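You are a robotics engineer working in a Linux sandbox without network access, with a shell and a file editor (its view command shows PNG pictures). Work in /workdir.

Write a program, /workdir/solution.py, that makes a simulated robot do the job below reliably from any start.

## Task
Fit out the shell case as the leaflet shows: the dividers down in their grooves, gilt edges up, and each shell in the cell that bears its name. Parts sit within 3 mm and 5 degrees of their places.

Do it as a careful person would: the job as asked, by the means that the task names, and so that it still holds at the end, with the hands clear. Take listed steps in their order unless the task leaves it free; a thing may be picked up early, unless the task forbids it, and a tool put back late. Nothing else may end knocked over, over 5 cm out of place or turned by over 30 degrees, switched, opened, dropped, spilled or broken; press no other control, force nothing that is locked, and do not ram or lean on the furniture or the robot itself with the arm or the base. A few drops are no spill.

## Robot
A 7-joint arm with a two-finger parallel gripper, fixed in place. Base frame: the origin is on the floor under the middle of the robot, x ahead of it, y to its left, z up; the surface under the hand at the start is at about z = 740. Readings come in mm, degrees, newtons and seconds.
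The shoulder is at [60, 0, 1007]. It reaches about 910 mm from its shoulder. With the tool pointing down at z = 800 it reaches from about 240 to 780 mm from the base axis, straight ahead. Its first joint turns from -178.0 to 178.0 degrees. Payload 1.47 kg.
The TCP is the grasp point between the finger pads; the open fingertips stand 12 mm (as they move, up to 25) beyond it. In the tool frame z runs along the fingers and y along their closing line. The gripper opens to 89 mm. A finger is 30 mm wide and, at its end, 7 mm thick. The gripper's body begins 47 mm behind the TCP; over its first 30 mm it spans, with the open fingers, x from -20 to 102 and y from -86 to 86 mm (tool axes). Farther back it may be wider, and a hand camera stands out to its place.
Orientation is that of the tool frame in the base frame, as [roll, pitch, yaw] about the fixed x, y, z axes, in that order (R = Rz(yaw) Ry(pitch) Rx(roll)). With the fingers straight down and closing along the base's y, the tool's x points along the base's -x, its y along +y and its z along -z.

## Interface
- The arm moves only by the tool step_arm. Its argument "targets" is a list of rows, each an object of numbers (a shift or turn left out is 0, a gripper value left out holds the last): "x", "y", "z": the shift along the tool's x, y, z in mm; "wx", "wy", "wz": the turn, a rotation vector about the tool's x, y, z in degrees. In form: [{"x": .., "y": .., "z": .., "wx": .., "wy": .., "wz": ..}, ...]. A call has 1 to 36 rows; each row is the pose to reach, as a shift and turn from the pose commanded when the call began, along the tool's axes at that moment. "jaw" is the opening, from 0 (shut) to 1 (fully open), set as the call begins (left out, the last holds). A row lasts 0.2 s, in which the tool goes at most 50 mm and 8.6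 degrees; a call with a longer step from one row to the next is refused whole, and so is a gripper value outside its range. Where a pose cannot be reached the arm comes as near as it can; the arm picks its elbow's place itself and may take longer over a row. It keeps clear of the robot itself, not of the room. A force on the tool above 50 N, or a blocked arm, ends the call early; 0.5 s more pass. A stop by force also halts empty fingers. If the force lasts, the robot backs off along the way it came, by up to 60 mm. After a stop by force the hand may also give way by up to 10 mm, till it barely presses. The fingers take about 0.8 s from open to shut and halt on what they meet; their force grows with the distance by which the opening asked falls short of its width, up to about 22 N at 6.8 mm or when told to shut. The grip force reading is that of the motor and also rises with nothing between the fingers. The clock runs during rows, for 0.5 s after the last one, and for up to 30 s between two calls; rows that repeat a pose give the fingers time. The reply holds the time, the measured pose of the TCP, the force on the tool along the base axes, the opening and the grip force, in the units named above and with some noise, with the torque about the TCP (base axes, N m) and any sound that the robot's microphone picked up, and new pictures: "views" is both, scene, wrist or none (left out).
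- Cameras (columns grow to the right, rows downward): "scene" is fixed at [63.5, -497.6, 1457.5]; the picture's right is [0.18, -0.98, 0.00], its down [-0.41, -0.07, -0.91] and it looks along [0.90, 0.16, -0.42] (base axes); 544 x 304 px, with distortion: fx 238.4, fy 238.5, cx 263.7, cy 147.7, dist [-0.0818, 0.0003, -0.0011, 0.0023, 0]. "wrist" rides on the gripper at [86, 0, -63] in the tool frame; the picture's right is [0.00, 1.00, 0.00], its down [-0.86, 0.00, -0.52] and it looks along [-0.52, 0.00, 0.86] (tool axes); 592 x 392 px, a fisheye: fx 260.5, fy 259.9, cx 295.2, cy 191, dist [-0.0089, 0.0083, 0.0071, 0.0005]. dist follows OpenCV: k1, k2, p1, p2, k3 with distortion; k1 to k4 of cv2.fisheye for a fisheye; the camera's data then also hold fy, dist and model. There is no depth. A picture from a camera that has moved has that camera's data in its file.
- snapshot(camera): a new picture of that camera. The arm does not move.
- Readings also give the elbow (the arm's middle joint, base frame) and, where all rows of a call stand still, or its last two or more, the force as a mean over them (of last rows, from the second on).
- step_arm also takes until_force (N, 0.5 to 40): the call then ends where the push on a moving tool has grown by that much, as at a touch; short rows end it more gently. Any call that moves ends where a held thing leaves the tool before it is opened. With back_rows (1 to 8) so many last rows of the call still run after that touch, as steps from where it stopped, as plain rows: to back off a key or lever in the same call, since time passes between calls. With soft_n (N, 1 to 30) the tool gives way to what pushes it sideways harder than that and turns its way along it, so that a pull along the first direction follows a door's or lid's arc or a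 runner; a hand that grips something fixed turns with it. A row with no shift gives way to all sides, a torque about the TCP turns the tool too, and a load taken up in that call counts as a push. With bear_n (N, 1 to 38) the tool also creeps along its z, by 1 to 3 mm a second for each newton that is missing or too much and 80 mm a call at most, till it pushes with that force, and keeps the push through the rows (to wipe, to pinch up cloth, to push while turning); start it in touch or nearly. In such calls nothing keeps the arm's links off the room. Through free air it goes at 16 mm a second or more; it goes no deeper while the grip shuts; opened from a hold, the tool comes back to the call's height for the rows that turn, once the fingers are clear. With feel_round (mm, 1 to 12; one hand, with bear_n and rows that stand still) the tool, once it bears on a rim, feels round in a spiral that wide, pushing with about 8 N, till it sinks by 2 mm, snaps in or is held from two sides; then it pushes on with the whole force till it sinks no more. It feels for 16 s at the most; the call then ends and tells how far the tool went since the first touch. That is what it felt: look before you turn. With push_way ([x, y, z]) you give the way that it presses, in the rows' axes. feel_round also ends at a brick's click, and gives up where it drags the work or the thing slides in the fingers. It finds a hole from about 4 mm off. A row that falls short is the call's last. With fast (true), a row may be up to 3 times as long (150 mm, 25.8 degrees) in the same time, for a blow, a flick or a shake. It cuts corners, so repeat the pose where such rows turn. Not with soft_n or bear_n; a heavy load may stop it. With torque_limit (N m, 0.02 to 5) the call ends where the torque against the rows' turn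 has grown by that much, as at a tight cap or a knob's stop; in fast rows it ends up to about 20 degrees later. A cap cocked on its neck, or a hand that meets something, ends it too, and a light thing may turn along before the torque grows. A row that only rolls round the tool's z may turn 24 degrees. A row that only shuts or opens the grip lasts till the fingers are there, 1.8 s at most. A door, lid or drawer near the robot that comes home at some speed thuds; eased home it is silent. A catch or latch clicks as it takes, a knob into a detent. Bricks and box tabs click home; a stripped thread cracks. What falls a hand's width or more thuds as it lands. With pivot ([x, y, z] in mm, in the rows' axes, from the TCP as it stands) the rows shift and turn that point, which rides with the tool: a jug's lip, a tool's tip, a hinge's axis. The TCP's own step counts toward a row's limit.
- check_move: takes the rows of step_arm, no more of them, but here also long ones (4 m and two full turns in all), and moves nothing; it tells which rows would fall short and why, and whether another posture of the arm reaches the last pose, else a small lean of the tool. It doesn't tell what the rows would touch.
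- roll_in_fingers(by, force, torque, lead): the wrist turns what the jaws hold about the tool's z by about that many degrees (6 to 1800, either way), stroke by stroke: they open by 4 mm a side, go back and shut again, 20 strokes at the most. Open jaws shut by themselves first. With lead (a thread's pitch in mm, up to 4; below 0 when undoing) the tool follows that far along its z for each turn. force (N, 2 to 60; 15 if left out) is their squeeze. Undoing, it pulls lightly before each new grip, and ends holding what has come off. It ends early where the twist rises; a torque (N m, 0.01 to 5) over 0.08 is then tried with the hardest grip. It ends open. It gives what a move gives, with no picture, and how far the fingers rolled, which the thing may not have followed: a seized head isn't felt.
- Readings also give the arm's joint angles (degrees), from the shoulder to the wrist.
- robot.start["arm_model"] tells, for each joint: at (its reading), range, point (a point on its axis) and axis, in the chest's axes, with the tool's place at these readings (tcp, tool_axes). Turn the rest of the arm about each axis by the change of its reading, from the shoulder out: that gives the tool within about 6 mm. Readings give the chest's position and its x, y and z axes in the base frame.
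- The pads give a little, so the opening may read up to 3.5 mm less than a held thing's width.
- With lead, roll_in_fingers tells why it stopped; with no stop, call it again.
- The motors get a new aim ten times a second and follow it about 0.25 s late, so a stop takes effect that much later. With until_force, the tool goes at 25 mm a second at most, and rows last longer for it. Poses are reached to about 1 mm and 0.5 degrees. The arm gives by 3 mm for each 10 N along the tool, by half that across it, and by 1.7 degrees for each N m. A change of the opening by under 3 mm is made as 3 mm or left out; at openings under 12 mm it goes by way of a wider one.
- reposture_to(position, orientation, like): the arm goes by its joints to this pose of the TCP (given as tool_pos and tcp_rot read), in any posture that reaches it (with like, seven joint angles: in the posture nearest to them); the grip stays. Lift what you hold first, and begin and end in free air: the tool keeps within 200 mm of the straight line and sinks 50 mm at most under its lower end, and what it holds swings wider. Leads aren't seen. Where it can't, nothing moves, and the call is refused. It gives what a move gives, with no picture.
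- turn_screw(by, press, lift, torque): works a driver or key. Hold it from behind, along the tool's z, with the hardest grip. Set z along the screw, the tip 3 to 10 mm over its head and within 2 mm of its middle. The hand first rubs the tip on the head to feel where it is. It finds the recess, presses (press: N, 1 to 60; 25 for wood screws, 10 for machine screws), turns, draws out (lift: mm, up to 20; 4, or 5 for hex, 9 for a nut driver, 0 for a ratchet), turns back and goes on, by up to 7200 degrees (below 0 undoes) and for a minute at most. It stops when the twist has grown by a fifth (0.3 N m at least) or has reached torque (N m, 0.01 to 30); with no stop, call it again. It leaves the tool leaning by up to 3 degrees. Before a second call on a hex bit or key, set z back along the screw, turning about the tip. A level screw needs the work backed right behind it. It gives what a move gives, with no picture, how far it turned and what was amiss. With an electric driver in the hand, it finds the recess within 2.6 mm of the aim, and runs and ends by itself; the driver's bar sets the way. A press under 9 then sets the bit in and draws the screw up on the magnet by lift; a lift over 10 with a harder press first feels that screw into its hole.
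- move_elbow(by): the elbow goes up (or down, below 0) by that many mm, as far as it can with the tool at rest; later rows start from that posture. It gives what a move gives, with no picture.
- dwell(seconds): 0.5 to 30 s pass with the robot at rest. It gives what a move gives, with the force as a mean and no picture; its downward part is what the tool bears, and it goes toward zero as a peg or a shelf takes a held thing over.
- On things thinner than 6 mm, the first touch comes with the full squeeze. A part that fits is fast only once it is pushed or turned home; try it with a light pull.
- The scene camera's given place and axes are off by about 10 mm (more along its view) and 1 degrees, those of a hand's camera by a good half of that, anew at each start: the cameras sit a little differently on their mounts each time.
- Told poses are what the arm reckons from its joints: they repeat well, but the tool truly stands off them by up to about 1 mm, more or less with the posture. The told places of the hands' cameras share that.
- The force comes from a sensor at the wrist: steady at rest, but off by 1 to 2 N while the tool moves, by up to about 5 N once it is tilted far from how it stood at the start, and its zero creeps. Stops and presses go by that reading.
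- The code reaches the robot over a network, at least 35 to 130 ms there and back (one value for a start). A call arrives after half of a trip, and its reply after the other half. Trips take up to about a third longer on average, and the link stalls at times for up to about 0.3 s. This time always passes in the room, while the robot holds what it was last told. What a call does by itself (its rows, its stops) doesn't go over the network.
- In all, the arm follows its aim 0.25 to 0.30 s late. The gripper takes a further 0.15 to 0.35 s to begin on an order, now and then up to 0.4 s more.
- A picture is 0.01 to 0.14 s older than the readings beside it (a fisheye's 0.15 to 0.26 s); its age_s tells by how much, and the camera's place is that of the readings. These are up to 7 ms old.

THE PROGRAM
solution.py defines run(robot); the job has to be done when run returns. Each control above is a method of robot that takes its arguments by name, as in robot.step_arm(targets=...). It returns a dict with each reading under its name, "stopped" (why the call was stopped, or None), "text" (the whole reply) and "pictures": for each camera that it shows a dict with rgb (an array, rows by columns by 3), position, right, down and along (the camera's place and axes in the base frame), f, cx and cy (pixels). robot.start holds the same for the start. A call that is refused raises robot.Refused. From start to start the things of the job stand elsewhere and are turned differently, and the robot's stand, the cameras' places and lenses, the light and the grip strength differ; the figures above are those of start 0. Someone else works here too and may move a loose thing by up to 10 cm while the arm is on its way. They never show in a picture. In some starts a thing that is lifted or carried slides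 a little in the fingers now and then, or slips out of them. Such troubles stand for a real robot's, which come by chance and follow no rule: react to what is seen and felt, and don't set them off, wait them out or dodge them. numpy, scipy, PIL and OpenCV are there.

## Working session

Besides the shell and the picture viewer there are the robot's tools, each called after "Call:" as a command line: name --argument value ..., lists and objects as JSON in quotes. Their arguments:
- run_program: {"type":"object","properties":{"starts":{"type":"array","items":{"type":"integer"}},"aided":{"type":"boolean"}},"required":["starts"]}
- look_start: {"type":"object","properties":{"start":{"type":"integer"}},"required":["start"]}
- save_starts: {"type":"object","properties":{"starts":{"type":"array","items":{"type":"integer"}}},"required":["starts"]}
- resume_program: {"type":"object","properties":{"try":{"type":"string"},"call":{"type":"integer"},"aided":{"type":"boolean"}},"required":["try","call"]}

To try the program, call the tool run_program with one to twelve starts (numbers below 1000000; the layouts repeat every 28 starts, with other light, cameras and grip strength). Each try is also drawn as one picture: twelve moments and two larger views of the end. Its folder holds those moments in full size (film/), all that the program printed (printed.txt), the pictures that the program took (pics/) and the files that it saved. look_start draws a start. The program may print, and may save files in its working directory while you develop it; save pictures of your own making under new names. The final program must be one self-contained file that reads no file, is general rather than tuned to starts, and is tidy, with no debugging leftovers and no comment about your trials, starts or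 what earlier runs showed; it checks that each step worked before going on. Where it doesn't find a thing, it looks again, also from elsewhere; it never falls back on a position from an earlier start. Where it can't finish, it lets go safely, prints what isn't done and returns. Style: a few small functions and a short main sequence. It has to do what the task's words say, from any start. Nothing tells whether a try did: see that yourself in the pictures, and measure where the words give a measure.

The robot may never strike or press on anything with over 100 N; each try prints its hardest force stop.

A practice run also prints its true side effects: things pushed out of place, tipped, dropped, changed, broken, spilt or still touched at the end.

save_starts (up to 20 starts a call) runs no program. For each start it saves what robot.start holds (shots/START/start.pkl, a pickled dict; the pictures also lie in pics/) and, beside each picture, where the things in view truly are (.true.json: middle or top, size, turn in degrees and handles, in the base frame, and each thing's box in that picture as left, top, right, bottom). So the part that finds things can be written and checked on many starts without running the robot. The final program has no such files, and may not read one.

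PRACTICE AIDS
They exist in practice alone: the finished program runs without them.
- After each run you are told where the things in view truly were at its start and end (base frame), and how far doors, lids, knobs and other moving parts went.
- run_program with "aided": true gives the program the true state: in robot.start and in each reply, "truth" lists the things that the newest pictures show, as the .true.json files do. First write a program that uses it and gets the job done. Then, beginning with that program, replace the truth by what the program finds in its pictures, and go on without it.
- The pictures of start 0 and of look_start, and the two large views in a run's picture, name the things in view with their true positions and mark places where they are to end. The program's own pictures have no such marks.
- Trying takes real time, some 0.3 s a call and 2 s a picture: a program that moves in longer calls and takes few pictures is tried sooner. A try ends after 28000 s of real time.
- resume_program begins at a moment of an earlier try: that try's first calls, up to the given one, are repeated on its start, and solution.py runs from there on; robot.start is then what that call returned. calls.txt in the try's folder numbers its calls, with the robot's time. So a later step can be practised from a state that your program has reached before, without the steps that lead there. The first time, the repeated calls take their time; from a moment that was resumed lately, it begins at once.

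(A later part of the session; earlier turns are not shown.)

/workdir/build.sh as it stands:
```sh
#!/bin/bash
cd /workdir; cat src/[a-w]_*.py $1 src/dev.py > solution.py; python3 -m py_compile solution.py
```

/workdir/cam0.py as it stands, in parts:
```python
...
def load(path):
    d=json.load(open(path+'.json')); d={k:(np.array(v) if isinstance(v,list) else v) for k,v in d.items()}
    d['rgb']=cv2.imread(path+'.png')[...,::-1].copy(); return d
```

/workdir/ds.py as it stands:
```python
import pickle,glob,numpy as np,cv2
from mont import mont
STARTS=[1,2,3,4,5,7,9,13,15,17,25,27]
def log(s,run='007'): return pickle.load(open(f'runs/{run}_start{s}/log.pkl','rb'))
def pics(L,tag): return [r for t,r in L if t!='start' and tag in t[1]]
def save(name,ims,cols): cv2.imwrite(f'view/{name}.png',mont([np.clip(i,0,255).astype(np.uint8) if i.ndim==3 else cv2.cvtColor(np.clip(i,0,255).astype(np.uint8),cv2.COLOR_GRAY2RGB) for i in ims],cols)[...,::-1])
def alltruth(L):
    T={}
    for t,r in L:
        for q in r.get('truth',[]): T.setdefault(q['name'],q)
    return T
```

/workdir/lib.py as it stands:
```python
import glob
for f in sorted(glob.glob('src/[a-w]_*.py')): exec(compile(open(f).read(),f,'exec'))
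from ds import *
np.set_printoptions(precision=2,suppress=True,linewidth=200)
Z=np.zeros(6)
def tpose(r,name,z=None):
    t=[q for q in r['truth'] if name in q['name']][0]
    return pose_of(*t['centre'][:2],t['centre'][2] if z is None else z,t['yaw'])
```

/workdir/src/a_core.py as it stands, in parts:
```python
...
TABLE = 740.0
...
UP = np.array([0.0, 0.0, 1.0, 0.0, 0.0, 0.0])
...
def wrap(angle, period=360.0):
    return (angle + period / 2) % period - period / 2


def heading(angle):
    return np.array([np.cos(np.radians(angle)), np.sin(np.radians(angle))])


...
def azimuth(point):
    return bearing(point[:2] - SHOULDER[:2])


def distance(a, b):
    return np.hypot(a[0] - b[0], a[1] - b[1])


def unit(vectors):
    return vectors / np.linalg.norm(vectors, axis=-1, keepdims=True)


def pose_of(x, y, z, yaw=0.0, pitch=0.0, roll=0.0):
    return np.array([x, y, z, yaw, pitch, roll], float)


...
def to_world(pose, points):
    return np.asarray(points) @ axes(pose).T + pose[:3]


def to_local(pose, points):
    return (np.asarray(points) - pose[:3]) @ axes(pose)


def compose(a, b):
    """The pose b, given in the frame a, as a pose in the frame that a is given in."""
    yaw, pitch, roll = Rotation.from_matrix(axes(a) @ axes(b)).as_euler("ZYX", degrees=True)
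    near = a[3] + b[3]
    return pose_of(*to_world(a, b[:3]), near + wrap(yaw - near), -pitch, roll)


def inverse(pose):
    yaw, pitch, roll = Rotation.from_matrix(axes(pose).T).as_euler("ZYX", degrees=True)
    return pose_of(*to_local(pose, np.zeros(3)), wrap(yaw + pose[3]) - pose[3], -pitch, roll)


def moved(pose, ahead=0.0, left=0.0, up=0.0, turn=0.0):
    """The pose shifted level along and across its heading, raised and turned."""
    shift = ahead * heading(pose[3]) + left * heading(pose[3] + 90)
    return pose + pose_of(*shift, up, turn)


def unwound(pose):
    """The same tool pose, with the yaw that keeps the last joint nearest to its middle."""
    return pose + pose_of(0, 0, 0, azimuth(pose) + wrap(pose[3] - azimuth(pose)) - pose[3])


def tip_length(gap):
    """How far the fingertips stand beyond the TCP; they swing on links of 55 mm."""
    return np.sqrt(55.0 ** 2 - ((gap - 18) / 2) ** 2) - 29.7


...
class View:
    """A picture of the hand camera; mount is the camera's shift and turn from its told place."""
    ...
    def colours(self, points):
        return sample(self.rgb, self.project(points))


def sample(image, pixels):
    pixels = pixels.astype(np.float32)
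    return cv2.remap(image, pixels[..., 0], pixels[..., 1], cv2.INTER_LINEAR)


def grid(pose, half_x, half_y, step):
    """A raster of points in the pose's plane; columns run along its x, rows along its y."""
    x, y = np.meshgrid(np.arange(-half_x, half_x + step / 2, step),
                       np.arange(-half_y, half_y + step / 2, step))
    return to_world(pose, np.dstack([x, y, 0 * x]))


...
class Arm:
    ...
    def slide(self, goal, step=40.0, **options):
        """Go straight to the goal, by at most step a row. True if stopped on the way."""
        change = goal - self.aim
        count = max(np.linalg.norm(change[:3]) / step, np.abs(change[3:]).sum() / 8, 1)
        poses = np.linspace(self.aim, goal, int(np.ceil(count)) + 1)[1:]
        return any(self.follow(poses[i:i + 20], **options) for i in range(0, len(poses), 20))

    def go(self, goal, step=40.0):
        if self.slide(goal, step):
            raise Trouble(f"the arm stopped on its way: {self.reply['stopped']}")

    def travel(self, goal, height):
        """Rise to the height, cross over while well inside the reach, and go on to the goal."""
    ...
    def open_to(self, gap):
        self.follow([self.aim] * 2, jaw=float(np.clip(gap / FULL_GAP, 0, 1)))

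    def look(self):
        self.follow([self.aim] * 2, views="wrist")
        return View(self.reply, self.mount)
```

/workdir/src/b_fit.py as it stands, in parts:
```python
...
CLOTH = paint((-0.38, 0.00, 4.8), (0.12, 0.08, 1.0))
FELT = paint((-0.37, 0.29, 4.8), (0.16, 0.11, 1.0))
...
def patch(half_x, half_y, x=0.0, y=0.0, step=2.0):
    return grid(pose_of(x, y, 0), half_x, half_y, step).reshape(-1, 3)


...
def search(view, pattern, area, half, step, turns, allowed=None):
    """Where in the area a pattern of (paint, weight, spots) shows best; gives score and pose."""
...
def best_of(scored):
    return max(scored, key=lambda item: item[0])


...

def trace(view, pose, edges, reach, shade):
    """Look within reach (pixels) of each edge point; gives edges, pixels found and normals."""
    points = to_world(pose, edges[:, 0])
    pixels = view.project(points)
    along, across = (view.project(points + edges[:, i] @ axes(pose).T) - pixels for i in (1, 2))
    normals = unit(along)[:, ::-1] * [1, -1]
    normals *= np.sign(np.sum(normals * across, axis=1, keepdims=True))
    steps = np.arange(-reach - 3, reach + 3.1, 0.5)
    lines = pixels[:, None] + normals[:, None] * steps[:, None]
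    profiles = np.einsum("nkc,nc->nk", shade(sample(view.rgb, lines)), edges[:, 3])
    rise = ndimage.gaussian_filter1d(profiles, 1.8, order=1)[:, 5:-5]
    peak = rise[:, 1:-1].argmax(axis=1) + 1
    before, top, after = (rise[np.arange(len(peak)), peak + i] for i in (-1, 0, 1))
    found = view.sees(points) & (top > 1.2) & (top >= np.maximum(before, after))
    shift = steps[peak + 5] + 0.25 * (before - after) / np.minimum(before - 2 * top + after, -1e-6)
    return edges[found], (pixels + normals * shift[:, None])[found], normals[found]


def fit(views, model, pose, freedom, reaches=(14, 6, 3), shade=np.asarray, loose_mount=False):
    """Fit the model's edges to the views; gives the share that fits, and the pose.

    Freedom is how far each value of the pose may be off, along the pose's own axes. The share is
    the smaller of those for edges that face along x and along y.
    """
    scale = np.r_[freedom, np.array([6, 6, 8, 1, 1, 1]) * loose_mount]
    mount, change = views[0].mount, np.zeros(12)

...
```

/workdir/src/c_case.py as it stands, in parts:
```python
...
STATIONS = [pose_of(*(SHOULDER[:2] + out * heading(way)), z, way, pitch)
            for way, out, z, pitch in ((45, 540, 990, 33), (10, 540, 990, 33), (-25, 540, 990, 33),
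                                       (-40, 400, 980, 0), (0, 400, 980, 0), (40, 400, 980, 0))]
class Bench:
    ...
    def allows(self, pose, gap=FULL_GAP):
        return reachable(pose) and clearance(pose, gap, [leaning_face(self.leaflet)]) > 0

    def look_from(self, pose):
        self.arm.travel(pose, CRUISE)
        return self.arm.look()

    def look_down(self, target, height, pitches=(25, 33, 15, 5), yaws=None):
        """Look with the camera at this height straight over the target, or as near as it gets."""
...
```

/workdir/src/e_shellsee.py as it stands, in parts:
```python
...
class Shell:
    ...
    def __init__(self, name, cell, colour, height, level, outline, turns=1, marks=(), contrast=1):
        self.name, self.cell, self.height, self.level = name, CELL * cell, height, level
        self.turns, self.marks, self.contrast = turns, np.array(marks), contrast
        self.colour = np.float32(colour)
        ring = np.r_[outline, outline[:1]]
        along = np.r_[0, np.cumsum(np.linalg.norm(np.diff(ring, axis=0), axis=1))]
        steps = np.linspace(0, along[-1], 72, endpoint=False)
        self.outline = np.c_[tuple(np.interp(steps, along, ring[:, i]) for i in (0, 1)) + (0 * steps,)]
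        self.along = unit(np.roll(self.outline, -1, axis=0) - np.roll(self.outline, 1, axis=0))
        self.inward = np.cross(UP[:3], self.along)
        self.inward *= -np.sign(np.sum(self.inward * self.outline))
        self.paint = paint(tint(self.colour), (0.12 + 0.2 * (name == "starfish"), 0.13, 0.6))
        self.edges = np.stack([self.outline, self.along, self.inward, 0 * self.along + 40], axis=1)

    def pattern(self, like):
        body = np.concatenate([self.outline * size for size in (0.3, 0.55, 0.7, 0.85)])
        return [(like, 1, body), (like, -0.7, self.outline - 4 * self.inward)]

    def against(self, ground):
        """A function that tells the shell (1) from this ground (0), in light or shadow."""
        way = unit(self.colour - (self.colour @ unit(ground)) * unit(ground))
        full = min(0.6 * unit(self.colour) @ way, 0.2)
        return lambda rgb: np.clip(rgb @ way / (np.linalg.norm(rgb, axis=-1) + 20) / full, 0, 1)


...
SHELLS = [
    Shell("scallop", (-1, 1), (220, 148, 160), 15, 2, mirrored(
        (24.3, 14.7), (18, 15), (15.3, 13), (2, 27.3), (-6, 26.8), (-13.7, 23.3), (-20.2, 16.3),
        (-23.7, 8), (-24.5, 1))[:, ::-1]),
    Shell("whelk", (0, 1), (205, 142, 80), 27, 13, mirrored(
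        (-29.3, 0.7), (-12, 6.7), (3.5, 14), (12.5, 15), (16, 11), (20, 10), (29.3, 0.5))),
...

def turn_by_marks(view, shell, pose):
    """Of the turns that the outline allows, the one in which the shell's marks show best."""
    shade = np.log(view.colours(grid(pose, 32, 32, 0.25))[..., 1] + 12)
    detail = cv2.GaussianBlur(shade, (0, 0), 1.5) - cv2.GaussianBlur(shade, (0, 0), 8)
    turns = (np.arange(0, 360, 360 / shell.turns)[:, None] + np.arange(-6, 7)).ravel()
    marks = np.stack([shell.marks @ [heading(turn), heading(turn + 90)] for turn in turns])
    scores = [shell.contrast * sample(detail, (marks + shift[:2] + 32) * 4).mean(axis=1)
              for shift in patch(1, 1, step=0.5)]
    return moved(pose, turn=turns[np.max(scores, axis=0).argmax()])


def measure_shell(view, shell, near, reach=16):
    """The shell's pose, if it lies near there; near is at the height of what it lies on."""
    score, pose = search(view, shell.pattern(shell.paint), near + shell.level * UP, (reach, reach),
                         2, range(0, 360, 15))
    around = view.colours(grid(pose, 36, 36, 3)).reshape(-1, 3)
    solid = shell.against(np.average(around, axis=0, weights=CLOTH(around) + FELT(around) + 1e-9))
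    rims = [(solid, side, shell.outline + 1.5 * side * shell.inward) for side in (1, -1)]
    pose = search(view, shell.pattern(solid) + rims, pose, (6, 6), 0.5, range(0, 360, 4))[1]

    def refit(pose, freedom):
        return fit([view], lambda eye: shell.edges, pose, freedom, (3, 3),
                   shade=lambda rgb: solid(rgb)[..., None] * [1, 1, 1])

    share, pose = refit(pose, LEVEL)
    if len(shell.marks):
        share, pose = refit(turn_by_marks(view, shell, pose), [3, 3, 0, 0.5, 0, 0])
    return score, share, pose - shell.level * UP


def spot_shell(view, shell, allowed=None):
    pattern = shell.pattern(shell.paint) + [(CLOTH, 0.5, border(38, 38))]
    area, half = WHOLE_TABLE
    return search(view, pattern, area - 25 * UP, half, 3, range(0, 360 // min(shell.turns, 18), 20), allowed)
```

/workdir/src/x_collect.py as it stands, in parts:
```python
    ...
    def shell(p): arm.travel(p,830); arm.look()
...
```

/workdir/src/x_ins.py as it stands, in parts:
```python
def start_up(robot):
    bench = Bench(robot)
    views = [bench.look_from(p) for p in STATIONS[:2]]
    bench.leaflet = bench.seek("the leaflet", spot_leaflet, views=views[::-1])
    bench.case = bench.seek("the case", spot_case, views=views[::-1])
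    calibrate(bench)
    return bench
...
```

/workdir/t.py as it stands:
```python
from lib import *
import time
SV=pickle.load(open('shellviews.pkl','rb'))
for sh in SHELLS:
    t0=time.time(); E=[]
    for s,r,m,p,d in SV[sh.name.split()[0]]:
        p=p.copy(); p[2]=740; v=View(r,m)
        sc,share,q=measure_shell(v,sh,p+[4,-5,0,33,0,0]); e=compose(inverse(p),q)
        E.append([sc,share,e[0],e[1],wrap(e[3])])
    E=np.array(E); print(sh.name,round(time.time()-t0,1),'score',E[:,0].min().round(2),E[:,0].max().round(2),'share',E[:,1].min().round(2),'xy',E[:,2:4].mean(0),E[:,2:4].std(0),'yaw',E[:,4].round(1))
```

View /workdir/view/a.png

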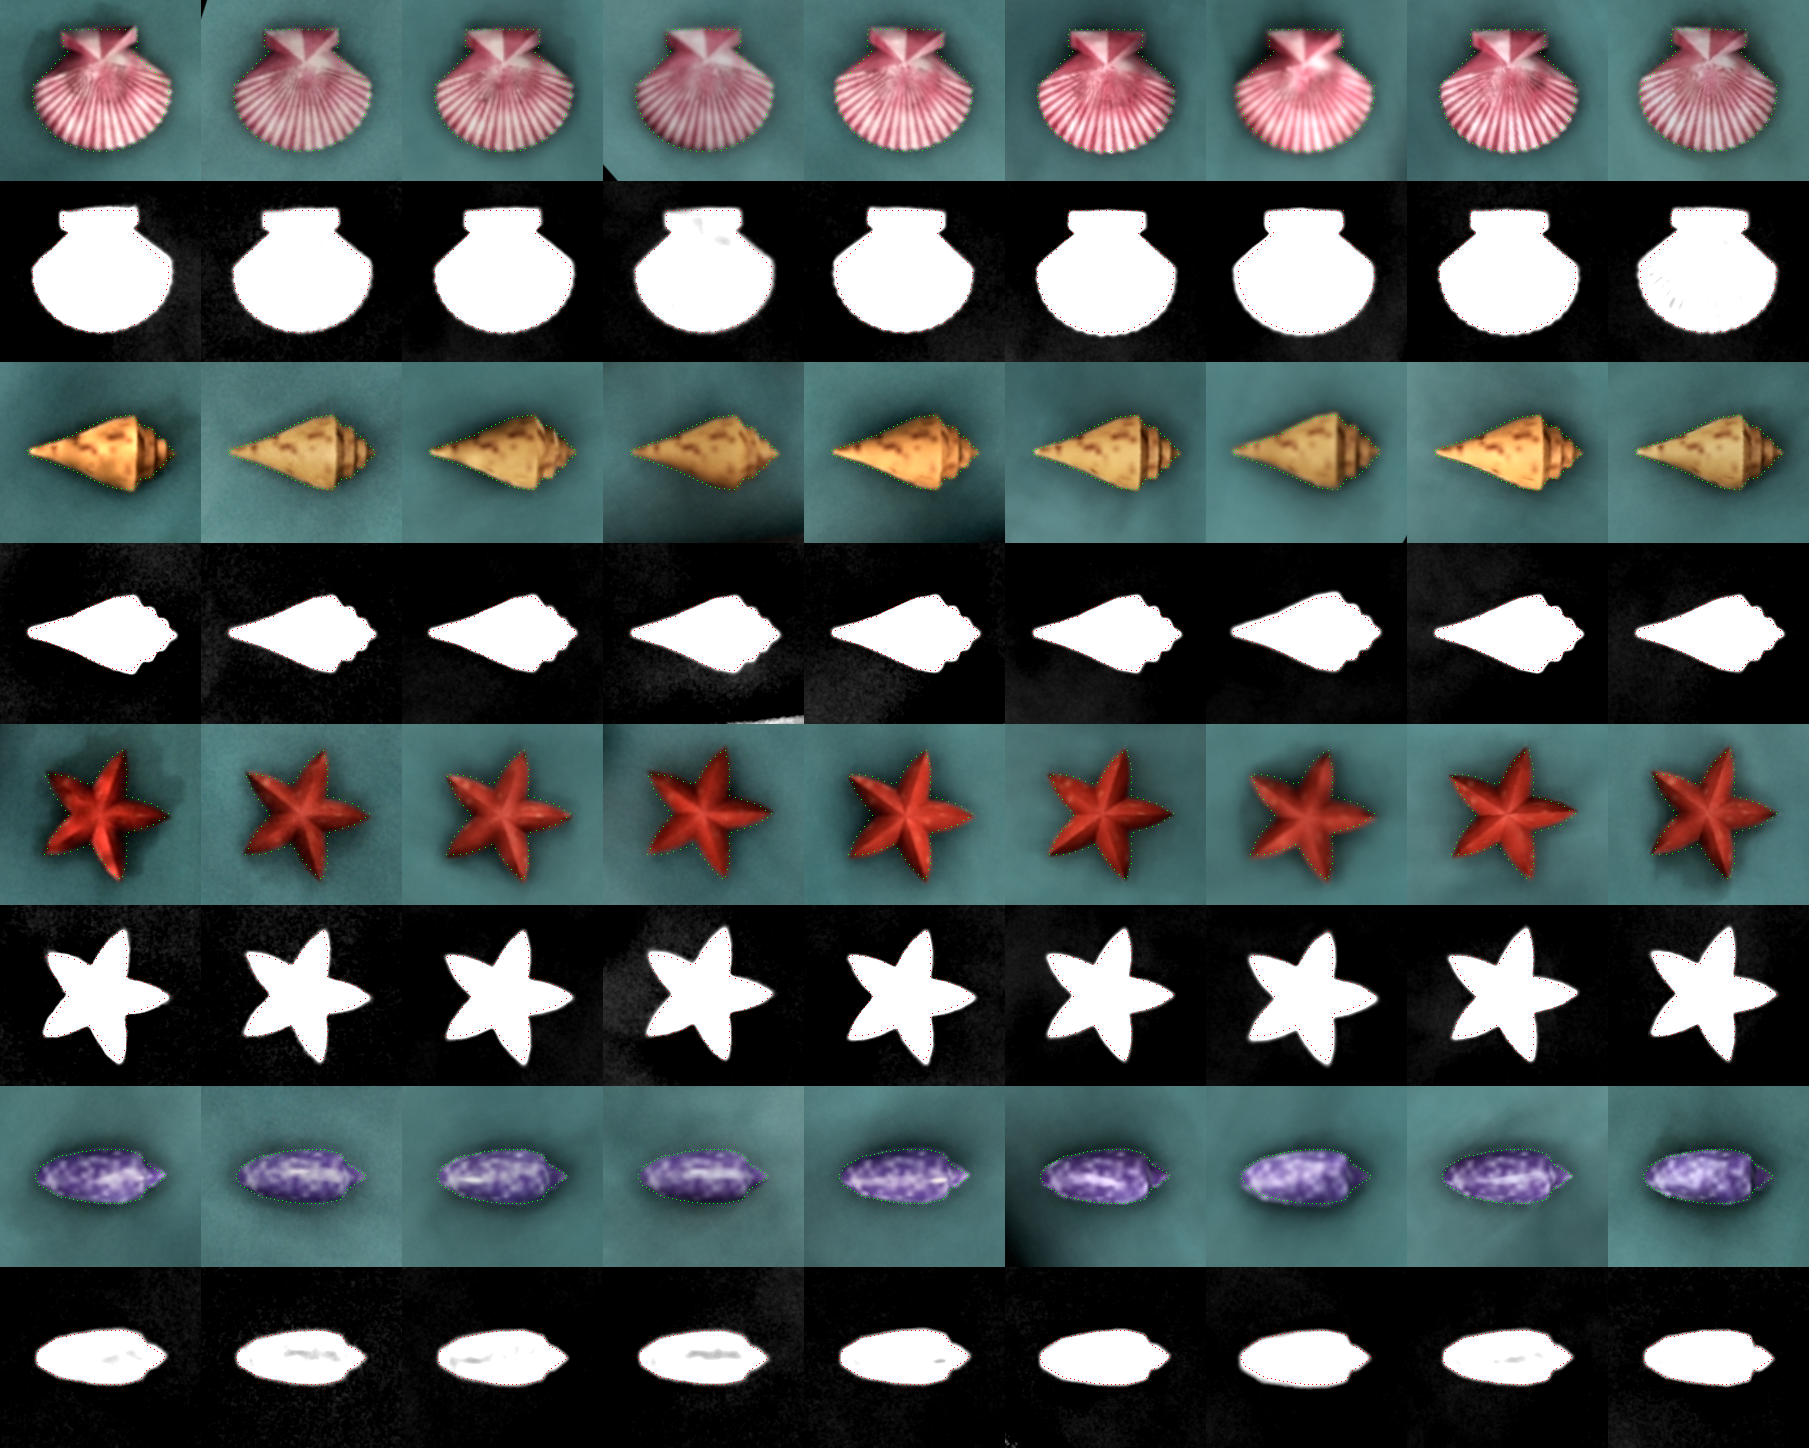

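```bash
cd /workdir && python3 - <<'E'
s=open('src/b_fit.py').read()
s=s.replace('shade(sample(view.rgb, lines))','sample(view.rgb, lines)').replace(', reach, shade)',', reach)').replace(' shade=np.asarray,','')
open('src/b_fit.py','w').write(s)
s=open('src/e_shellsee.py').read()
s=s.replace('''        self.edges = np.stack([self.outline, self.along, self.inward, 0 * self.along + 40], axis=1)
''','')
s=s.replace('''        self.along = unit(np.roll(self.outline, -1, axis=0) - np.roll(self.outline, 1, axis=0))
        self.inward = np.cross(UP[:3], self.along)
''','''        self.inward = unit(np.cross(UP[:3], np.gradient(self.outline, axis=0)))
''')
s=s.replace('full = min(0.6 * unit(self.colour) @ way, 0.2)','full = min(0.7 * unit(self.colour) @ way, 0.28)')
s=s.replace(', 36,',', 360,')
a=s.index('def turn_by_marks'); b=s.index('def spot_shell')
s=s[:a]+'''def settle(view, shell, solid, pose):
    """Lay the outline evenly on the edge of the solid patch; gives the share that fits, and pose."""
    soft = cv2.GaussianBlur(solid(view.colours(grid(pose, 44, 44, 0.5))), (0, 0), 2.6)

    def misses(change):
        places = (to_world(pose_of(*change[:2], 0, change[2]), shell.outline)[:, 1::-1] + 44) * 2
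        return np.r_[ndimage.map_coordinates(soft, places.T, order=1) - 0.6 - change[3], change / 50]

    best = optimize.least_squares(misses, np.zeros(4), loss="cauchy", f_scale=0.12)
    even = (np.abs(best.fun[:-4]) < 0.17).mean() * (abs(best.x[3]) < 0.23)
    return even, moved(pose, *best.x[:2], turn=best.x[2])


def turn_by_marks(view, shell, pose):
    """Of the turns that the outline allows, the one in which the shell's marks show best."""
    shade = np.log(view.colours(grid(pose, 32, 32, 0.25))[..., 1] + 12)
    detail = cv2.GaussianBlur(shade, (0, 0), 1.5) - cv2.GaussianBlur(shade, (0, 0), 8)
    turns = np.arange(0, 360, 360 / shell.turns)
    marks = np.stack([shell.marks @ [heading(turn), heading(turn + 90)] for turn in turns])
    scores = [shell.contrast * sample(detail, (marks + shift[:2] + 32) * 4).mean(axis=1)
              for shift in patch(1, 1, step=0.5)]
    return moved(pose, turn=turns[np.max(scores, axis=0).argmax()])


def measure_shell(view, shell, near, reach=16):
    """The shell's pose, if it lies near there; near is at the height of what it lies on."""
    score, pose = search(view, shell.pattern(shell.paint), near + shell.level * UP, (reach, reach),
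                         2, range(0, 360, 15))
    around = view.colours(grid(pose, 36, 36, 3)).reshape(-1, 3)
    solid = shell.against(np.average(around, axis=0, weights=CLOTH(around) + FELT(around) + 1e-9))
    rims = [(solid, side, shell.outline + 1.5 * side * shell.inward) for side in (1, -1)]
    pose = search(view, shell.pattern(solid) + rims, pose, (6, 6), 0.5, range(0, 360, 4))[1]
    share, pose = settle(view, shell, solid, pose)
    if shell.turns > 1:
        pose = turn_by_marks(view, shell, pose)
    return score, share, pose - shell.level * UP


'''+s[b:]
s=s.replace('360 // min(shell.turns, 18), 20)','360 // shell.turns, 20)')
open('src/e_shellsee.py','w').write(s)
E
python3 t.py
cat > t2.py <<'E'
from lib import *
import time
M=pickle.load(open('mounts.pkl','rb'))
for s in STARTS:
    L=log(s); T=alltruth(L); t0=time.time(); V=[View(r,M[s][0]) for r in pics(L,'survey')]; out=[]
    for sh in SHELLS:
        t=[x for k,x in T.items() if sh.name in k][0]['centre']
        g=best_of(spot_shell(v,sh,lambda p:np.hypot(p[...,0]-t[0],p[...,1]-t[1])<30) for v in V)
        b=best_of(spot_shell(v,sh,lambda p:np.hypot(p[...,0]-t[0],p[...,1]-t[1])>40) for v in V)
        near=min(T,key=lambda k:distance(T[k]['centre'],b[1]))
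        out.append(f"{sh.name[:4]} {g[0]:.2f}/{b[0]:.2f}"+(f"({near[6:10]}{distance(T[near]['centre'],b[1]):.0f})" if b[0]>g[0]-.15 else '')+f" {distance(g[1],t):.0f}")
    print(s,' | '.join(out),round(time.time()-t0))
E
python3 t2.py
```

```text
scallop 1.5 score 0.46 0.65 share 0.93 xy [0.3  0.53] [1.21 0.95] yaw [ 0.3 -0.   0.5  0.3 -0.5 -0.1 -0.  -0.3 -0.1  0.2  0.8 -0.2]
whelk 1.5 score 0.32 0.74 share 0.97 xy [-0.08  0.53] [1.22 0.88] yaw [ 0.5  0.3  0.1  0.7  0.6  0.7  0.4  0.2 -0.   0.1 -0.   0.5]
cockle 1.6 score 0.73 0.86 share 1.0 xy [0.2  0.24] [1.19 1.04] yaw [-0.2  1.2 -0.1 -1.3  0.9  0.3 -0.8 -0.8 -0.  -0.1 -0.2 -0.2]
cowrie 1.4 score 0.4 0.53 share 0.96 xy [0.07 0.25] [1.28 1.02] yaw [ 0.8  0.1 -0.6  0.6 -0.9  0.8 -0.6  0.1 -0.8  0.2 -1.7  1.2]
starfish 1.5 score 0.31 0.74 share 0.96 xy [-2.58 -0.55] [0.97 1.17] yaw [ 0.2  0.4  0.1  0.1 -0.2  0.7  0.  -0.2 -0.4  0.4 -0.  -0. ]
moon snail 1.3 score 0.58 0.73 share 0.83 xy [-0.17  0.35] [1.17 1.11] yaw [-0.8 -0.5  0.6  0.2  0.5 -0.   0.7  0.2 -1.2 -0.8 -1.2  0.2]
turret 1.6 score 0.52 0.76 share 0.96 xy [0.36 0.33] [0.96 1.18] yaw [ 0.8  1.1  0.6  0.1  0.6  0.4  0.3 -0.2 -0.4  0.2  0.  -0.1]
urchin 1.4 score 0.6 0.69 share 1.0 xy [-0.44 -0.05] [1.07 1.21] yaw [ 0.7  0.2  1.   0.3  0.3  0.2  0.5  0.2 -1.  -0.5  0.8 -0.7]
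olive 1.3 score 0.43 0.61 share 0.93 xy [-0.56  0.44] [0.87 0.99] yaw [-0.   0.3  0.8  0.5  0.3  0.6 -0.2 -0.1 -0.3  0.1 -1.  -0.5]
1 scal 1.02/0.58 4 | whel 1.17/0.61 4 | cock 1.24/0.64 2 | cowr 0.88/0.70 5 | star 1.01/0.50 5 | moon 1.04/0.68 4 | turr 1.22/0.80 4 | urch 1.17/0.60 4 | oliv 0.91/0.50 4 6
2 scal 0.98/0.51 6 | whel 0.96/0.52 2 | cock 1.22/0.85 4 | cowr 0.90/0.65 2 | star 1.11/0.50 3 | moon 1.11/0.69 1 | turr 1.25/0.90 3 | urch 1.16/0.69 4 | oliv 0.81/0.50 2 6
3 scal 1.13/0.51 5 | whel 1.17/0.65 3 | cock 1.29/0.75 2 | cowr 0.90/0.68 5 | star 1.10/0.51 4 | moon 1.18/0.83 4 | turr 1.19/0.83 5 | urch 1.18/0.68 5 | oliv 0.98/0.50 3 6
4 scal 1.02/0.50 7 | whel 1.03/0.53 5 | cock 1.25/0.69 4 | cowr 0.92/0.65 1 | star 1.10/0.51 6 | moon 1.17/0.72 3 | turr 1.23/0.85 3 | urch 1.10/0.59 3 | oliv 0.85/0.50 1 6
5 scal 1.07/0.52 7 | whel 1.21/0.74 9 | cock 1.31/0.81 1 | cowr 0.93/0.66 1 | star 1.17/0.51 5 | moon 1.18/0.78 9 | turr 1.13/0.75 3 | urch 1.16/0.57 1 | oliv 0.94/0.50 1 6
7 scal 1.00/0.53 8 | whel 1.10/0.55 4 | cock 1.24/0.70 5 | cowr 0.89/0.60 5 | star 1.05/0.51 2 | moon 1.16/0.77 4 | turr 1.07/0.85 6 | urch 1.10/0.67 1 | oliv 1.09/0.50 3 6
9 scal 1.17/0.53 9 | whel 1.02/0.56 4 | cock 1.32/0.76 1 | cowr 0.98/0.69 4 | star 1.15/0.51 3 | moon 1.15/0.72 4 | turr 1.29/0.83 5 | urch 1.15/0.59 3 | oliv 0.93/0.50 1 6
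13 scal 1.10/0.53 6 | whel 1.02/0.59 4 | cock 1.30/0.72 4 | cowr 0.92/0.71 1 | star 1.02/0.51 3 | moon 1.17/0.78 11 | turr 1.08/0.77 5 | urch 1.17/0.63 1 | oliv 0.99/0.50 1 6
15 scal 1.03/0.53 5 | whel 1.07/0.59 2 | cock 1.27/0.77 2 | cowr 0.86/0.67 6 | star 1.14/0.51 5 | moon 1.15/0.78 6 | turr 1.24/0.82 6 | urch 1.15/0.57 5 | oliv 1.08/0.50 1 6
17 scal 0.96/0.51 6 | whel 1.18/0.56 4 | cock 1.28/0.67 4 | cowr 0.91/0.68 1 | star 1.06/0.53 2 | moon 1.18/0.76 6 | turr 1.08/0.85 4 | urch 1.16/0.72 3 | oliv 0.91/0.50 2 6
25 scal 0.94/0.50 6 | whel 1.17/0.59 4 | cock 1.22/0.77 2 | cowr 0.95/0.67 1 | star 1.12/0.50 7 | moon 1.23/0.71 2 | turr 1.12/0.85 4 | urch 1.15/0.71 3 | oliv 0.96/0.50 4 6
27 scal 1.02/0.52 2 | whel 1.00/0.58 2 | cock 1.23/0.67 3 | cowr 0.85/0.64 4 | star 0.90/0.51 7 | moon 1.22/0.80 4 | turr 0.98/0.81 11 | urch 1.06/0.72 5 | oliv 1.04/0.50 2 6
```

```bash
cd /workdir && sed -n '/^def start_up/,/return bench/p' src/x_ins.py > src/x_up.py && cat src/x_up.py > src/x_grip.py && cat >> src/x_grip.py <<'E'
def width(shell, turn):
    s = shell.outline[:, :2] @ heading(turn + 90)
    return s.max() - s.min(), (s.max() + s.min()) / 2
def run(robot):
    np.set_printoptions(precision=1, suppress=True, linewidth=200)
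    bench = start_up(robot); arm = bench.arm
    views = [bench.look_from(p) for p in STATIONS[1:]]
    S = {s.name: s for s in SHELLS}
    for name, tests in (('scallop', [(90, 0, 1), (90, 0, 4), (90, 0, 8), (0, 0, 1), (60, 0, 1), (45, 0, 1), (90, 22, 1)]),
                        ('starfish', [(90, 0, 1), (90, 0, 4), (90, 0, 8), (0, 0, 1), (90, 14, 1), (90, 22, 1)]),
                        ('cockle', [(90, 0, 1), (90, 0, 6), (0, 0, 1), (45, 0, 1)]),
                        ('moon snail', [(90, 0, 1), (45, 0, 6)]), ('urchin', [(90, 0, 1), (45, 0, 6)]),
                        ('whelk', [(0, 6, 2), (0, 6, 2), (0, -10, 2)]), ('turret', [(0, -14, 1), (0, -14, 1), (0, 5, 1)]),
                        ('olive', [(0, 0, 1), (0, 0, 1)]), ('cowrie', [(0, 0, 1), (0, 0, 1)])):
        sh = S[name]; p = best_of(spot_shell(v, sh) for v in views)[1]; p[2] = TABLE
        p = measure_shell(bench.look_down(p, 170), sh, p)[2]
        for turn, off, tip in tests:
            w, c = width(sh, turn)
            g = moved(moved(p, turn=turn), off, c, tip + tip_length(w))
            g = min((unwound(moved(g, turn=t)) for t in (0, 180)), key=lambda q: abs(q[3] - azimuth(q)))
            if not bench.allows(g): print(name, turn, 'unreachable'); continue
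            arm.open_to(w + 12); arm.travel(g + 35 * UP, 830); arm.go(g, 12)
            arm.open_to(0); g1 = arm.gap; f = arm.reply['force']; z = arm.pose[2] - tip_length(g1) - TABLE
            arm.go(g + 25 * UP, 12); arm.look(); g2 = arm.gap
            arm.go(g, 8); arm.open_to(w + 8); arm.go(g + 35 * UP, 20); arm.open_to(89)
            sc, share, q = measure_shell(bench.look_down(p, 170), sh, p, 24); d = compose(inverse(p), q); d[3] = wrap(d[3])
            print(name, (turn, off, tip), 'w', round(w, 1), 'gap', g1, g2, 'F', f, 'tip', round(z, 1), 'shift', d[[0, 1, 3]], round(share, 2)); p = q
E
./build.sh src/x_grip.py
```

```text
(no output)
```

Call:
run_program --starts '[2]'

```text
start 2: the program crashed; ended at 99 s after 62 calls; force stops 0; side effects: none; picture: runs/009_start2/film.png
truly, at the start (base frame, mm): shell case middle [625.0, 142.0, 757.0], turned -170.0 degrees; long divider middle [548.0, 547.0, 760.0], turned 18.0 degrees; long divider middle [562.0, 501.0, 760.0], turned 18.0 degrees; short divider middle [577.0, 455.0, 760.0], turned 18.0 degrees; short divider middle [592.0, 410.0, 760.0], turned 18.0 degrees; small scallop shell middle [311.0, 7.0, 747.0], turned -125.0 degrees; small whelk shell middle [485.0, -270.0, 753.0], turned 30.0 degrees; small cockle shell middle [538.0, -41.0, 750.0], turned 31.0 degrees; small cowrie shell middle [351.0, 102.0, 750.0], turned 43.0 degrees; small red starfish middle [699.0, -137.0, 747.0], turned 157.0 degrees; small moon snail shell middle [717.0, -44.0, 750.0], turned -50.0 degrees; small turret shell middle [571.0, -154.0, 749.0], turned 20.0 degrees; small urchin shell middle [377.0, -206.0, 751.0], turned -112.0 degrees; small olive shell middle [422.0, 161.0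, 750.0], turned 124.0 degrees
truly, at the end (base frame, mm): shell case middle [625.0, 142.0, 757.0], turned -170.0 degrees; long divider middle [548.0, 547.0, 760.0], turned 18.0 degrees; long divider middle [562.0, 501.0, 760.0], turned 18.0 degrees; short divider middle [577.0, 455.0, 760.0], turned 18.0 degrees; short divider middle [592.0, 410.0, 760.0], turned 18.0 degrees; small scallop shell middle [311.0, 10.0, 747.0], turned -125.0 degrees; small whelk shell middle [485.0, -270.0, 753.0], turned 30.0 degrees; small cockle shell middle [538.0, -41.0, 750.0], turned 31.0 degrees; small cowrie shell middle [351.0, 102.0, 750.0], turned 43.0 degrees; small red starfish middle [699.0, -137.0, 747.0], turned 157.0 degrees; small moon snail shell middle [717.0, -44.0, 750.0], turned -50.0 degrees; small turret shell middle [571.0, -154.0, 749.0], turned 20.0 degrees; small olive shell middle [422.0, 161.0, 750.0], turned 124.0 degrees
scallop (90, 0, 1) w 54.3 gap 54.1 54.1 F [-0.2, 0.0, -0.2] tip 1.0 shift [-1.5  0.1  0.2] 0.96
Traceback (most recent call last):
  File "solution.py", line 793, in run
    _run(Spy(robot))
    ~~~~^^^^^^^^^^^^
  File "solution.py", line 766, in run
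    arm.go(g + 25 * UP, 12); arm.look(); g2 = arm.gap
    ~~~~~~^^^^^^^^^^^^^^^^^
  File "solution.py", line 231, in go
    raise Trouble(f"the arm stopped on its way: {self.reply['stopped']}")
<run_path>.Trouble: the arm stopped on its way: stopped in row 2: the held thing left the tool; the commanded pose is now the measured one
```

```bash
cd /workdir && tail -12 runs/009_start2/calls_log.txt | cut -c1-260; python3 - <<'E'
s=open('src/x_grip.py').read()
s=s.replace('arm.go(g + 25 * UP, 12); arm.look()','arm.slide(g + 25 * UP, 12); arm.look()').replace('arm.go(g, 8); arm.open_to(w + 8); arm.go(g + 35 * UP, 20)','''
            if g2 > 8: arm.slide(g, 8)
            arm.open_to(w + 8); arm.go(g + 35 * UP, 20)''').replace("; g2 = arm.gap\n            \n","; g2 = arm.gap\n")
s=s.replace("[(90, 0, 1), (90, 0, 4), (90, 0, 8), (0, 0, 1), (60, 0, 1), (45, 0, 1), (90, 22, 1)]","[(90, 0, 0), (90, 0, 2), (90, 0, 3), (90, 0, 6), (0, 0, 0), (60, 0, 0), (45, 0, 0), (90, 25, 0)]")
s=s.replace("[(90, 0, 1), (90, 0, 4), (90, 0, 8), (0, 0, 1), (90, 14, 1), (90, 22, 1)]","[(90, 0, 0), (90, 0, 2), (90, 0, 4), (0, 0, 0), (90, 14, 0), (90, 22, 0), (0, 22, 0)]")
s=s.replace("'shift', d[[0, 1, 3]]","'shift', d[[0, 1, 3]], 'tool', to_local(g, q[:3])[:2] - to_local(g, p[:3])[:2]")
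open('src/x_grip.py','w').write(s)
E
./build.sh src/x_grip.py
```

```text
51 80.2 run>run>open_to [310.8, 8.4, 798.2, -35.1, 0.1, -0.1] F [-0.5, 0.0, -0.2] [0.0, -0.07, 0.0] g 88.7 0.0 j [7, -24, -6, 172, -5, 32, 41] {'jaw': 1.0}  
52 81.2 look_from>travel><genexpr> [311.1, 8.4, 850.2, -35.1, 0.2, 0.0] F [-0.5, -0.1, -0.1] [0.03, -0.08, 0.0] g 88.7 0.1 j [7, -36, -6, 169, -5, 46, 40] {}  
53 85.4 look_from>travel><genexpr> [304.0, -42.3, 849.7, 81.9, 25.2, 0.3] F [0.2, -0.2, -1.1] [0.1, 0.02, 0.01] g 88.7 0.1 j [28, -52, -64, 165, -26, 55, -86] {}  
54 86.2 look_from>travel><genexpr> [303.0, -42.1, 816.2, 81.9, 25.2, 0.4] F [-0.5, 0.0, -1.0] [0.07, -0.07, -0.02] g 88.7 0.1 j [31, -47, -72, 166, -29, 47, -88] {}  
55 87.2 look_down>look_from>look [303.2, -42.1, 816.6, 81.8, 25.1, 0.2] F [-0.4, -0.2, -0.9] [0.08, -0.06, -0.03] g 88.7 0.2 j [31, -47, -72, 166, -29, 47, -88] {}  
56 88.7 run>run>open_to [303.2, -42.1, 816.6, 81.8, 25.1, 0.2] F [-0.5, -0.3, -0.9] [0.1, -0.07, -0.02] g 66.8 0.1 j [31, -47, -72, 166, -29, 47, -88] {'jaw': 0.7455002931796537}  
57 89.5 run>travel><genexpr> [304.9, -42.5, 830.4, 81.8, 25.1, 0.1] F [-0.6, -0.2, -0.9] [0.09, -0.08, -0.03] g 66.8 0.1 j [30, -49, -68, 166, -28, 50, -87] {}  
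58 93.7 run>travel><genexpr> [312.6, 9.7, 829.9, -35.3, 0.1, 0.1] F [-0.5, -0.3, 0.0] [0.04, -0.08, 0.0] g 66.8 0.2 j [10, -31, -10, 170, -8, 41, 43] {}  
59 94.5 run>travel><genexpr> [312.0, 9.2, 801.3, -35.2, -0.0, 0.1] F [-0.1, 0.0, -0.1] [0.0, -0.02, 0.0] g 66.8 0.1 j [10, -25, -10, 172, -8, 33, 42] {}  
60 95.7 run>run><genexpr> [312.0, 9.9, 765.9, -35.1, -0.0, 0.1] F [-0.6, 0.4, 0.1] [-0.06, -0.09, 0.0] g 66.8 0.0 j [11, -14, -11, 173, -7, 21, 42] {}  
61 97.8 run>run>open_to [314.5, 8.9, 773.8, -35.2, 0.5, 0.2] F [-4.7, 0.7, 19.3] [-0.04, 0.02, -0.01] g 35.2 25.1 j [10, -16, -10, 172, -8, 23, 42] {'jaw': 0.0}  
62 98.7 run>run><genexpr> [309.3, 10.5, 782.7, -34.8, -0.4, -0.2] F [-0.3, 0.2, -0.4] [-0.01, -0.03, 0.0] g 18.9 1.7 j [10, -20, -10, 173, -7, 28, 42] {} stopped in row 2: the held thing left the tool; the commande 
```

Call:
run_program --starts '[2]'

```text
start 2: the program ran to its end; ended at 847 s after 593 calls; force stops 2, the hardest at 50 N; side effects: none; picture: runs/010_start2/film.png
truly, at the start (base frame, mm): shell case middle [625.0, 142.0, 757.0], turned -170.0 degrees; long divider middle [548.0, 547.0, 760.0], turned 18.0 degrees; long divider middle [562.0, 501.0, 760.0], turned 18.0 degrees; short divider middle [577.0, 455.0, 760.0], turned 18.0 degrees; short divider middle [592.0, 410.0, 760.0], turned 18.0 degrees; small scallop shell middle [311.0, 7.0, 747.0], turned -125.0 degrees; small whelk shell middle [485.0, -270.0, 753.0], turned 30.0 degrees; small cockle shell middle [538.0, -41.0, 750.0], turned 31.0 degrees; small cowrie shell middle [351.0, 102.0, 750.0], turned 43.0 degrees; small red starfish middle [699.0, -137.0, 747.0], turned 157.0 degrees; small moon snail shell middle [717.0, -44.0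, 750.0], turned -50.0 degrees; small turret shell middle [571.0, -154.0, 749.0], turned 20.0 degrees; small urchin shell middle [377.0, -206.0, 751.0], turned -112.0 degrees; small olive shell middle [422.0, 161.0, 750.0], turned 124.0 degrees
truly, at the end (base frame, mm): shell case middle [625.0, 142.0, 757.0], turned -170.0 degrees; long divider middle [548.0, 547.0, 760.0], turned 18.0 degrees; long divider middle [562.0, 501.0, 760.0], turned 18.0 degrees; short divider middle [577.0, 455.0, 760.0], turned 18.0 degrees; short divider middle [592.0, 410.0, 760.0], turned 18.0 degrees; small scallop shell middle [279.0, 9.0, 747.0], turned -110.0 degrees; small whelk shell middle [483.0, -267.0, 753.0], turned 32.0 degrees; small cockle shell middle [541.0, -39.0, 750.0], turned 32.0 degrees; small cowrie shell middle [350.0, 104.0, 750.0], turned 42.0 degrees; small red starfish middle [704.0, -122.0, 747.0], turned 141.0 degrees; small moon snail shell middle [716.0, -39.0, 750.0], turned -48.0 degrees; small turret shell middle [571.0, -151.0, 749.0], turned 16.0 degrees; small urchin shell middle [377.0, -205.0, 751.0], turned -112.0 degrees; small olive shell middle [423.0, 161.0, 750.0], turned 123.0 degrees
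 49.3 gap 0.0 0.0 F [-0.5, -0.6, 13.1] tip 13.3 shift [4.5 0.9 0.5] tool [-0.9  4.5] 0.97
starfish (0, 0, 0) w 51.1 gap 54.1 54.1 F [-0.7, 0.0, -0.6] tip 0.6 shift [-0.3 -1.1 -0.7] tool [0.3 1.1] 0.99
starfish (90, 14, 0) w 49.3 gap 51.7 51.7 F [-0.8, -0.3, -0.3] tip 0.5 shift [ 0.3 -0.   0. ] tool [0.  0.3] 0.99
starfish (90, 22, 0) w 49.3 gap 33.2 33.2 F [-0.1, 0.3, 2.6] tip 0.2 shift [ 5.8 -2.8 -9.2] tool [2.8 5.8] 0.97
starfish (0, 22, 0) w 51.1 gap 32.8 32.8 F [-0.9, 0.2, 1.1] tip 0.1 shift [ -4.  -11.4  -7.4] tool [ 4.  11.4] 0.99
cockle (90, 0, 1) w 43.8 gap 43.2 43.2 F [-0.6, 0.0, -0.4] tip 0.2 shift [1.7 0.  0.3] tool [-0.   1.7] 1.0
cockle (90, 0, 6) w 43.8 gap 34.9 0.0 F [-1.5, 0.9, 7.4] tip 8.5 shift [ 1.5 -1.3  0.1] tool [1.3 1.5] 1.0
cockle (0, 0, 1) w 47.8 gap 47.3 47.3 F [0.0, 0.4, -0.2] tip 0.8 shift [-0.2  0.8  0.8] tool [-0.2  0.8] 1.0
cockle (45, 0, 1) w 45.8 gap 44.9 44.9 F [-0.2, 0.0, -0.4] tip 0.6 shift [ 0.2  0.3 -0.2] tool [0.3 0. ] 1.0
moon snail (90, 0, 1) w 39.8 gap 39.3 39.3 F [-0.4, 0.3, -0.1] tip 0.6 shift [-1.9  0.5 -0.3] tool [0.5 1.9] 0.94
moon snail (45, 0, 6) w 39.6 gap 36.0 0.0 F [0.0, -0.4, 1.7] tip 7.4 shift [-2.5  2.1  2. ] tool [-0.3  3.3] 0.96
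urchin (90, 0, 1) w 41.8 gap 41.1 41.1 F [-0.3, -0.2, -0.4] tip 0.3 shift [-1.1 -0.4 -0.2] tool [-0.4  1.1] 1.0
urchin (45, 0, 6) w 41.6 gap 40.8 40.8 F [-0.7, 0.2, -0.4] tip 5.4 shift [-0.1  0.2  0. ] tool [0.  0.2] 1.0
whelk (0, 6, 2) w 29.9 gap 27.5 27.5 F [-0.1, -0.4, -0.5] tip 2.1 shift [0.  1.4 1.1] tool [0.  1.4] 0.99
whelk (0, 6, 2) w 29.9 gap 27.5 27.5 F [-0.5, -0.2, -0.5] tip 1.8 shift [0.3 1.  1.2] tool [0.3 1. ] 0.99
whelk (0, -10, 2) w 29.9 gap 23.1 23.1 F [0.1, -0.2, -0.2] tip 1.3 shift [0.1 1.6 0.2] tool [0.1 1.6] 0.99
turret (0, -14, 1) w 20.5 gap 18.9 18.9 F [0.0, 0.4, -0.1] tip 0.6 shift [ 0.8  0.6 -1.8] tool [0.8 0.6] 1.0
turret (0, -14, 1) w 20.5 gap 18.9 18.9 F [-0.3, 0.2, -0.4] tip 0.4 shift [ 0.   0.5 -2.3] tool [0.  0.5] 0.99
turret (0, 5, 1) w 20.5 gap 15.1 15.1 F [-0.2, 0.1, -0.5] tip 0.8 shift [ 0.1  1.5 -0.4] tool [0.1 1.5] 1.0
olive (0, 0, 1) w 22.0 gap 20.1 20.1 F [-0.4, -0.2, -0.1] tip 0.1 shift [-0.1 -0.6 -0.5] tool [0.1 0.6] 0.97
olive (0, 0, 1) w 22.0 gap 20.1 20.1 F [0.2, 0.4, -0.6] tip 0.2 shift [-0.5 -0.8 -0.2] tool [0.5 0.8] 0.96
cowrie (0, 0, 1) w 30.5 gap 32.0 32.0 F [0.1, 0.5, -0.1] tip 0.6 shift [0.5 1.3 0.2] tool [0.5 1.3] 1.0
cowrie (0, 0, 1) w 30.5 gap 32.0 32.0 F [-0.1, 0.1, -0.2] tip 0.9 shift [ 0.1  1.2 -1.1] tool [0.1 1.2] 1.0
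```

```bash
cd /workdir && cat runs/010_start2/printed.txt
```

```text
scallop (90, 0, 0) w 54.3 gap 54.4 54.4 F [-0.3, 0.1, -0.2] tip 0.1 shift [-1.2  0.3  0.6] tool [0.3 1.2] 0.97
scallop (90, 0, 2) w 54.3 gap 39.6 0.0 F [-3.3, -0.7, 19.0] tip 7.5 shift [-1.1 -1.8  0.8] tool [-1.8  1.1] 0.97
scallop (90, 0, 3) w 54.3 gap 38.1 0.0 F [-3.9, -0.5, 18.4] tip 8.1 shift [-1.7 -0.8  1.1] tool [-0.8  1.7] 0.97
scallop (90, 0, 6) w 54.3 gap 18.4 0.0 F [-7.7, -1.0, 33.1] tip 12.6 shift [ 3.9  2.3 -0.2] tool [ 2.3 -3.9] 0.96
scallop (0, 0, 0) w 48.8 gap 45.2 45.2 F [-1.2, 0.4, 2.8] tip -0.1 shift [3.1 0.6 8.1] tool [-3.1 -0.6] 0.97
scallop (60, 0, 0) w 51.5 gap 51.7 0.0 F [-0.5, -0.3, 2.2] tip -0.1 shift [11.8 -6.9 -8.1] tool [ -0.1 -13.6] 0.93
scallop (45, 0, 0) w 53.4 gap 52.4 52.4 F [0.1, 0.1, -0.3] tip 0.1 shift [-0.7  0.4 -0.4] tool [-0.2  0.7] 0.96
scallop (90, 25, 0) w 54.3 gap 3.2 0.0 F [-0.7, 0.2, -0.5] tip 0.1 shift [  1.5 -24.   13.3] tool [-24.   -1.5] 0.96
starfish (90, 0, 0) w 49.3 gap 0.0 0.0 F [-0.5, 0.2, 0.2] tip 13.3 shift [-1.8 -0.8 -1.3] tool [ 0.8 -1.8] 0.97
starfish (90, 0, 2) w 49.3 gap 50.0 50.0 F [-0.3, -0.3, -0.1] tip 1.7 shift [-0.6 -0.6  1.8] tool [ 0.6 -0.6] 0.99
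starfish (90, 0, 4) w 49.3 gap 0.0 0.0 F [-0.5, -0.6, 13.1] tip 13.3 shift [4.5 0.9 0.5] tool [-0.9  4.5] 0.97
starfish (0, 0, 0) w 51.1 gap 54.1 54.1 F [-0.7, 0.0, -0.6] tip 0.6 shift [-0.3 -1.1 -0.7] tool [0.3 1.1] 0.99
starfish (90, 14, 0) w 49.3 gap 51.7 51.7 F [-0.8, -0.3, -0.3] tip 0.5 shift [ 0.3 -0.   0. ] tool [0.  0.3] 0.99
starfish (90, 22, 0) w 49.3 gap 33.2 33.2 F [-0.1, 0.3, 2.6] tip 0.2 shift [ 5.8 -2.8 -9.2] tool [2.8 5.8] 0.97
starfish (0, 22, 0) w 51.1 gap 32.8 32.8 F [-0.9, 0.2, 1.1] tip 0.1 shift [ -4.  -11.4  -7.4] tool [ 4.  11.4] 0.99
cockle (90, 0, 1) w 43.8 gap 43.2 43.2 F [-0.6, 0.0, -0.4] tip 0.2 shift [1.7 0.  0.3] tool [-0.   1.7] 1.0
cockle (90, 0, 6) w 43.8 gap 34.9 0.0 F [-1.5, 0.9, 7.4] tip 8.5 shift [ 1.5 -1.3  0.1] tool [1.3 1.5] 1.0
cockle (0, 0, 1) w 47.8 gap 47.3 47.3 F [0.0, 0.4, -0.2] tip 0.8 shift [-0.2  0.8  0.8] tool [-0.2  0.8] 1.0
cockle (45, 0, 1) w 45.8 gap 44.9 44.9 F [-0.2, 0.0, -0.4] tip 0.6 shift [ 0.2  0.3 -0.2] tool [0.3 0. ] 1.0
moon snail (90, 0, 1) w 39.8 gap 39.3 39.3 F [-0.4, 0.3, -0.1] tip 0.6 shift [-1.9  0.5 -0.3] tool [0.5 1.9] 0.94
moon snail (45, 0, 6) w 39.6 gap 36.0 0.0 F [0.0, -0.4, 1.7] tip 7.4 shift [-2.5  2.1  2. ] tool [-0.3  3.3] 0.96
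urchin (90, 0, 1) w 41.8 gap 41.1 41.1 F [-0.3, -0.2, -0.4] tip 0.3 shift [-1.1 -0.4 -0.2] tool [-0.4  1.1] 1.0
urchin (45, 0, 6) w 41.6 gap 40.8 40.8 F [-0.7, 0.2, -0.4] tip 5.4 shift [-0.1  0.2  0. ] tool [0.  0.2] 1.0
whelk (0, 6, 2) w 29.9 gap 27.5 27.5 F [-0.1, -0.4, -0.5] tip 2.1 shift [0.  1.4 1.1] tool [0.  1.4] 0.99
whelk (0, 6, 2) w 29.9 gap 27.5 27.5 F [-0.5, -0.2, -0.5] tip 1.8 shift [0.3 1.  1.2] tool [0.3 1. ] 0.99
whelk (0, -10, 2) w 29.9 gap 23.1 23.1 F [0.1, -0.2, -0.2] tip 1.3 shift [0.1 1.6 0.2] tool [0.1 1.6] 0.99
turret (0, -14, 1) w 20.5 gap 18.9 18.9 F [0.0, 0.4, -0.1] tip 0.6 shift [ 0.8  0.6 -1.8] tool [0.8 0.6] 1.0
turret (0, -14, 1) w 20.5 gap 18.9 18.9 F [-0.3, 0.2, -0.4] tip 0.4 shift [ 0.   0.5 -2.3] tool [0.  0.5] 0.99
turret (0, 5, 1) w 20.5 gap 15.1 15.1 F [-0.2, 0.1, -0.5] tip 0.8 shift [ 0.1  1.5 -0.4] tool [0.1 1.5] 1.0
olive (0, 0, 1) w 22.0 gap 20.1 20.1 F [-0.4, -0.2, -0.1] tip 0.1 shift [-0.1 -0.6 -0.5] tool [0.1 0.6] 0.97
olive (0, 0, 1) w 22.0 gap 20.1 20.1 F [0.2, 0.4, -0.6] tip 0.2 shift [-0.5 -0.8 -0.2] tool [0.5 0.8] 0.96
cowrie (0, 0, 1) w 30.5 gap 32.0 32.0 F [0.1, 0.5, -0.1] tip 0.6 shift [0.5 1.3 0.2] tool [0.5 1.3] 1.0
cowrie (0, 0, 1) w 30.5 gap 32.0 32.0 F [-0.1, 0.1, -0.2] tip 0.9 shift [ 0.1  1.2 -1.1] tool [0.1 1.2] 1.0
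```

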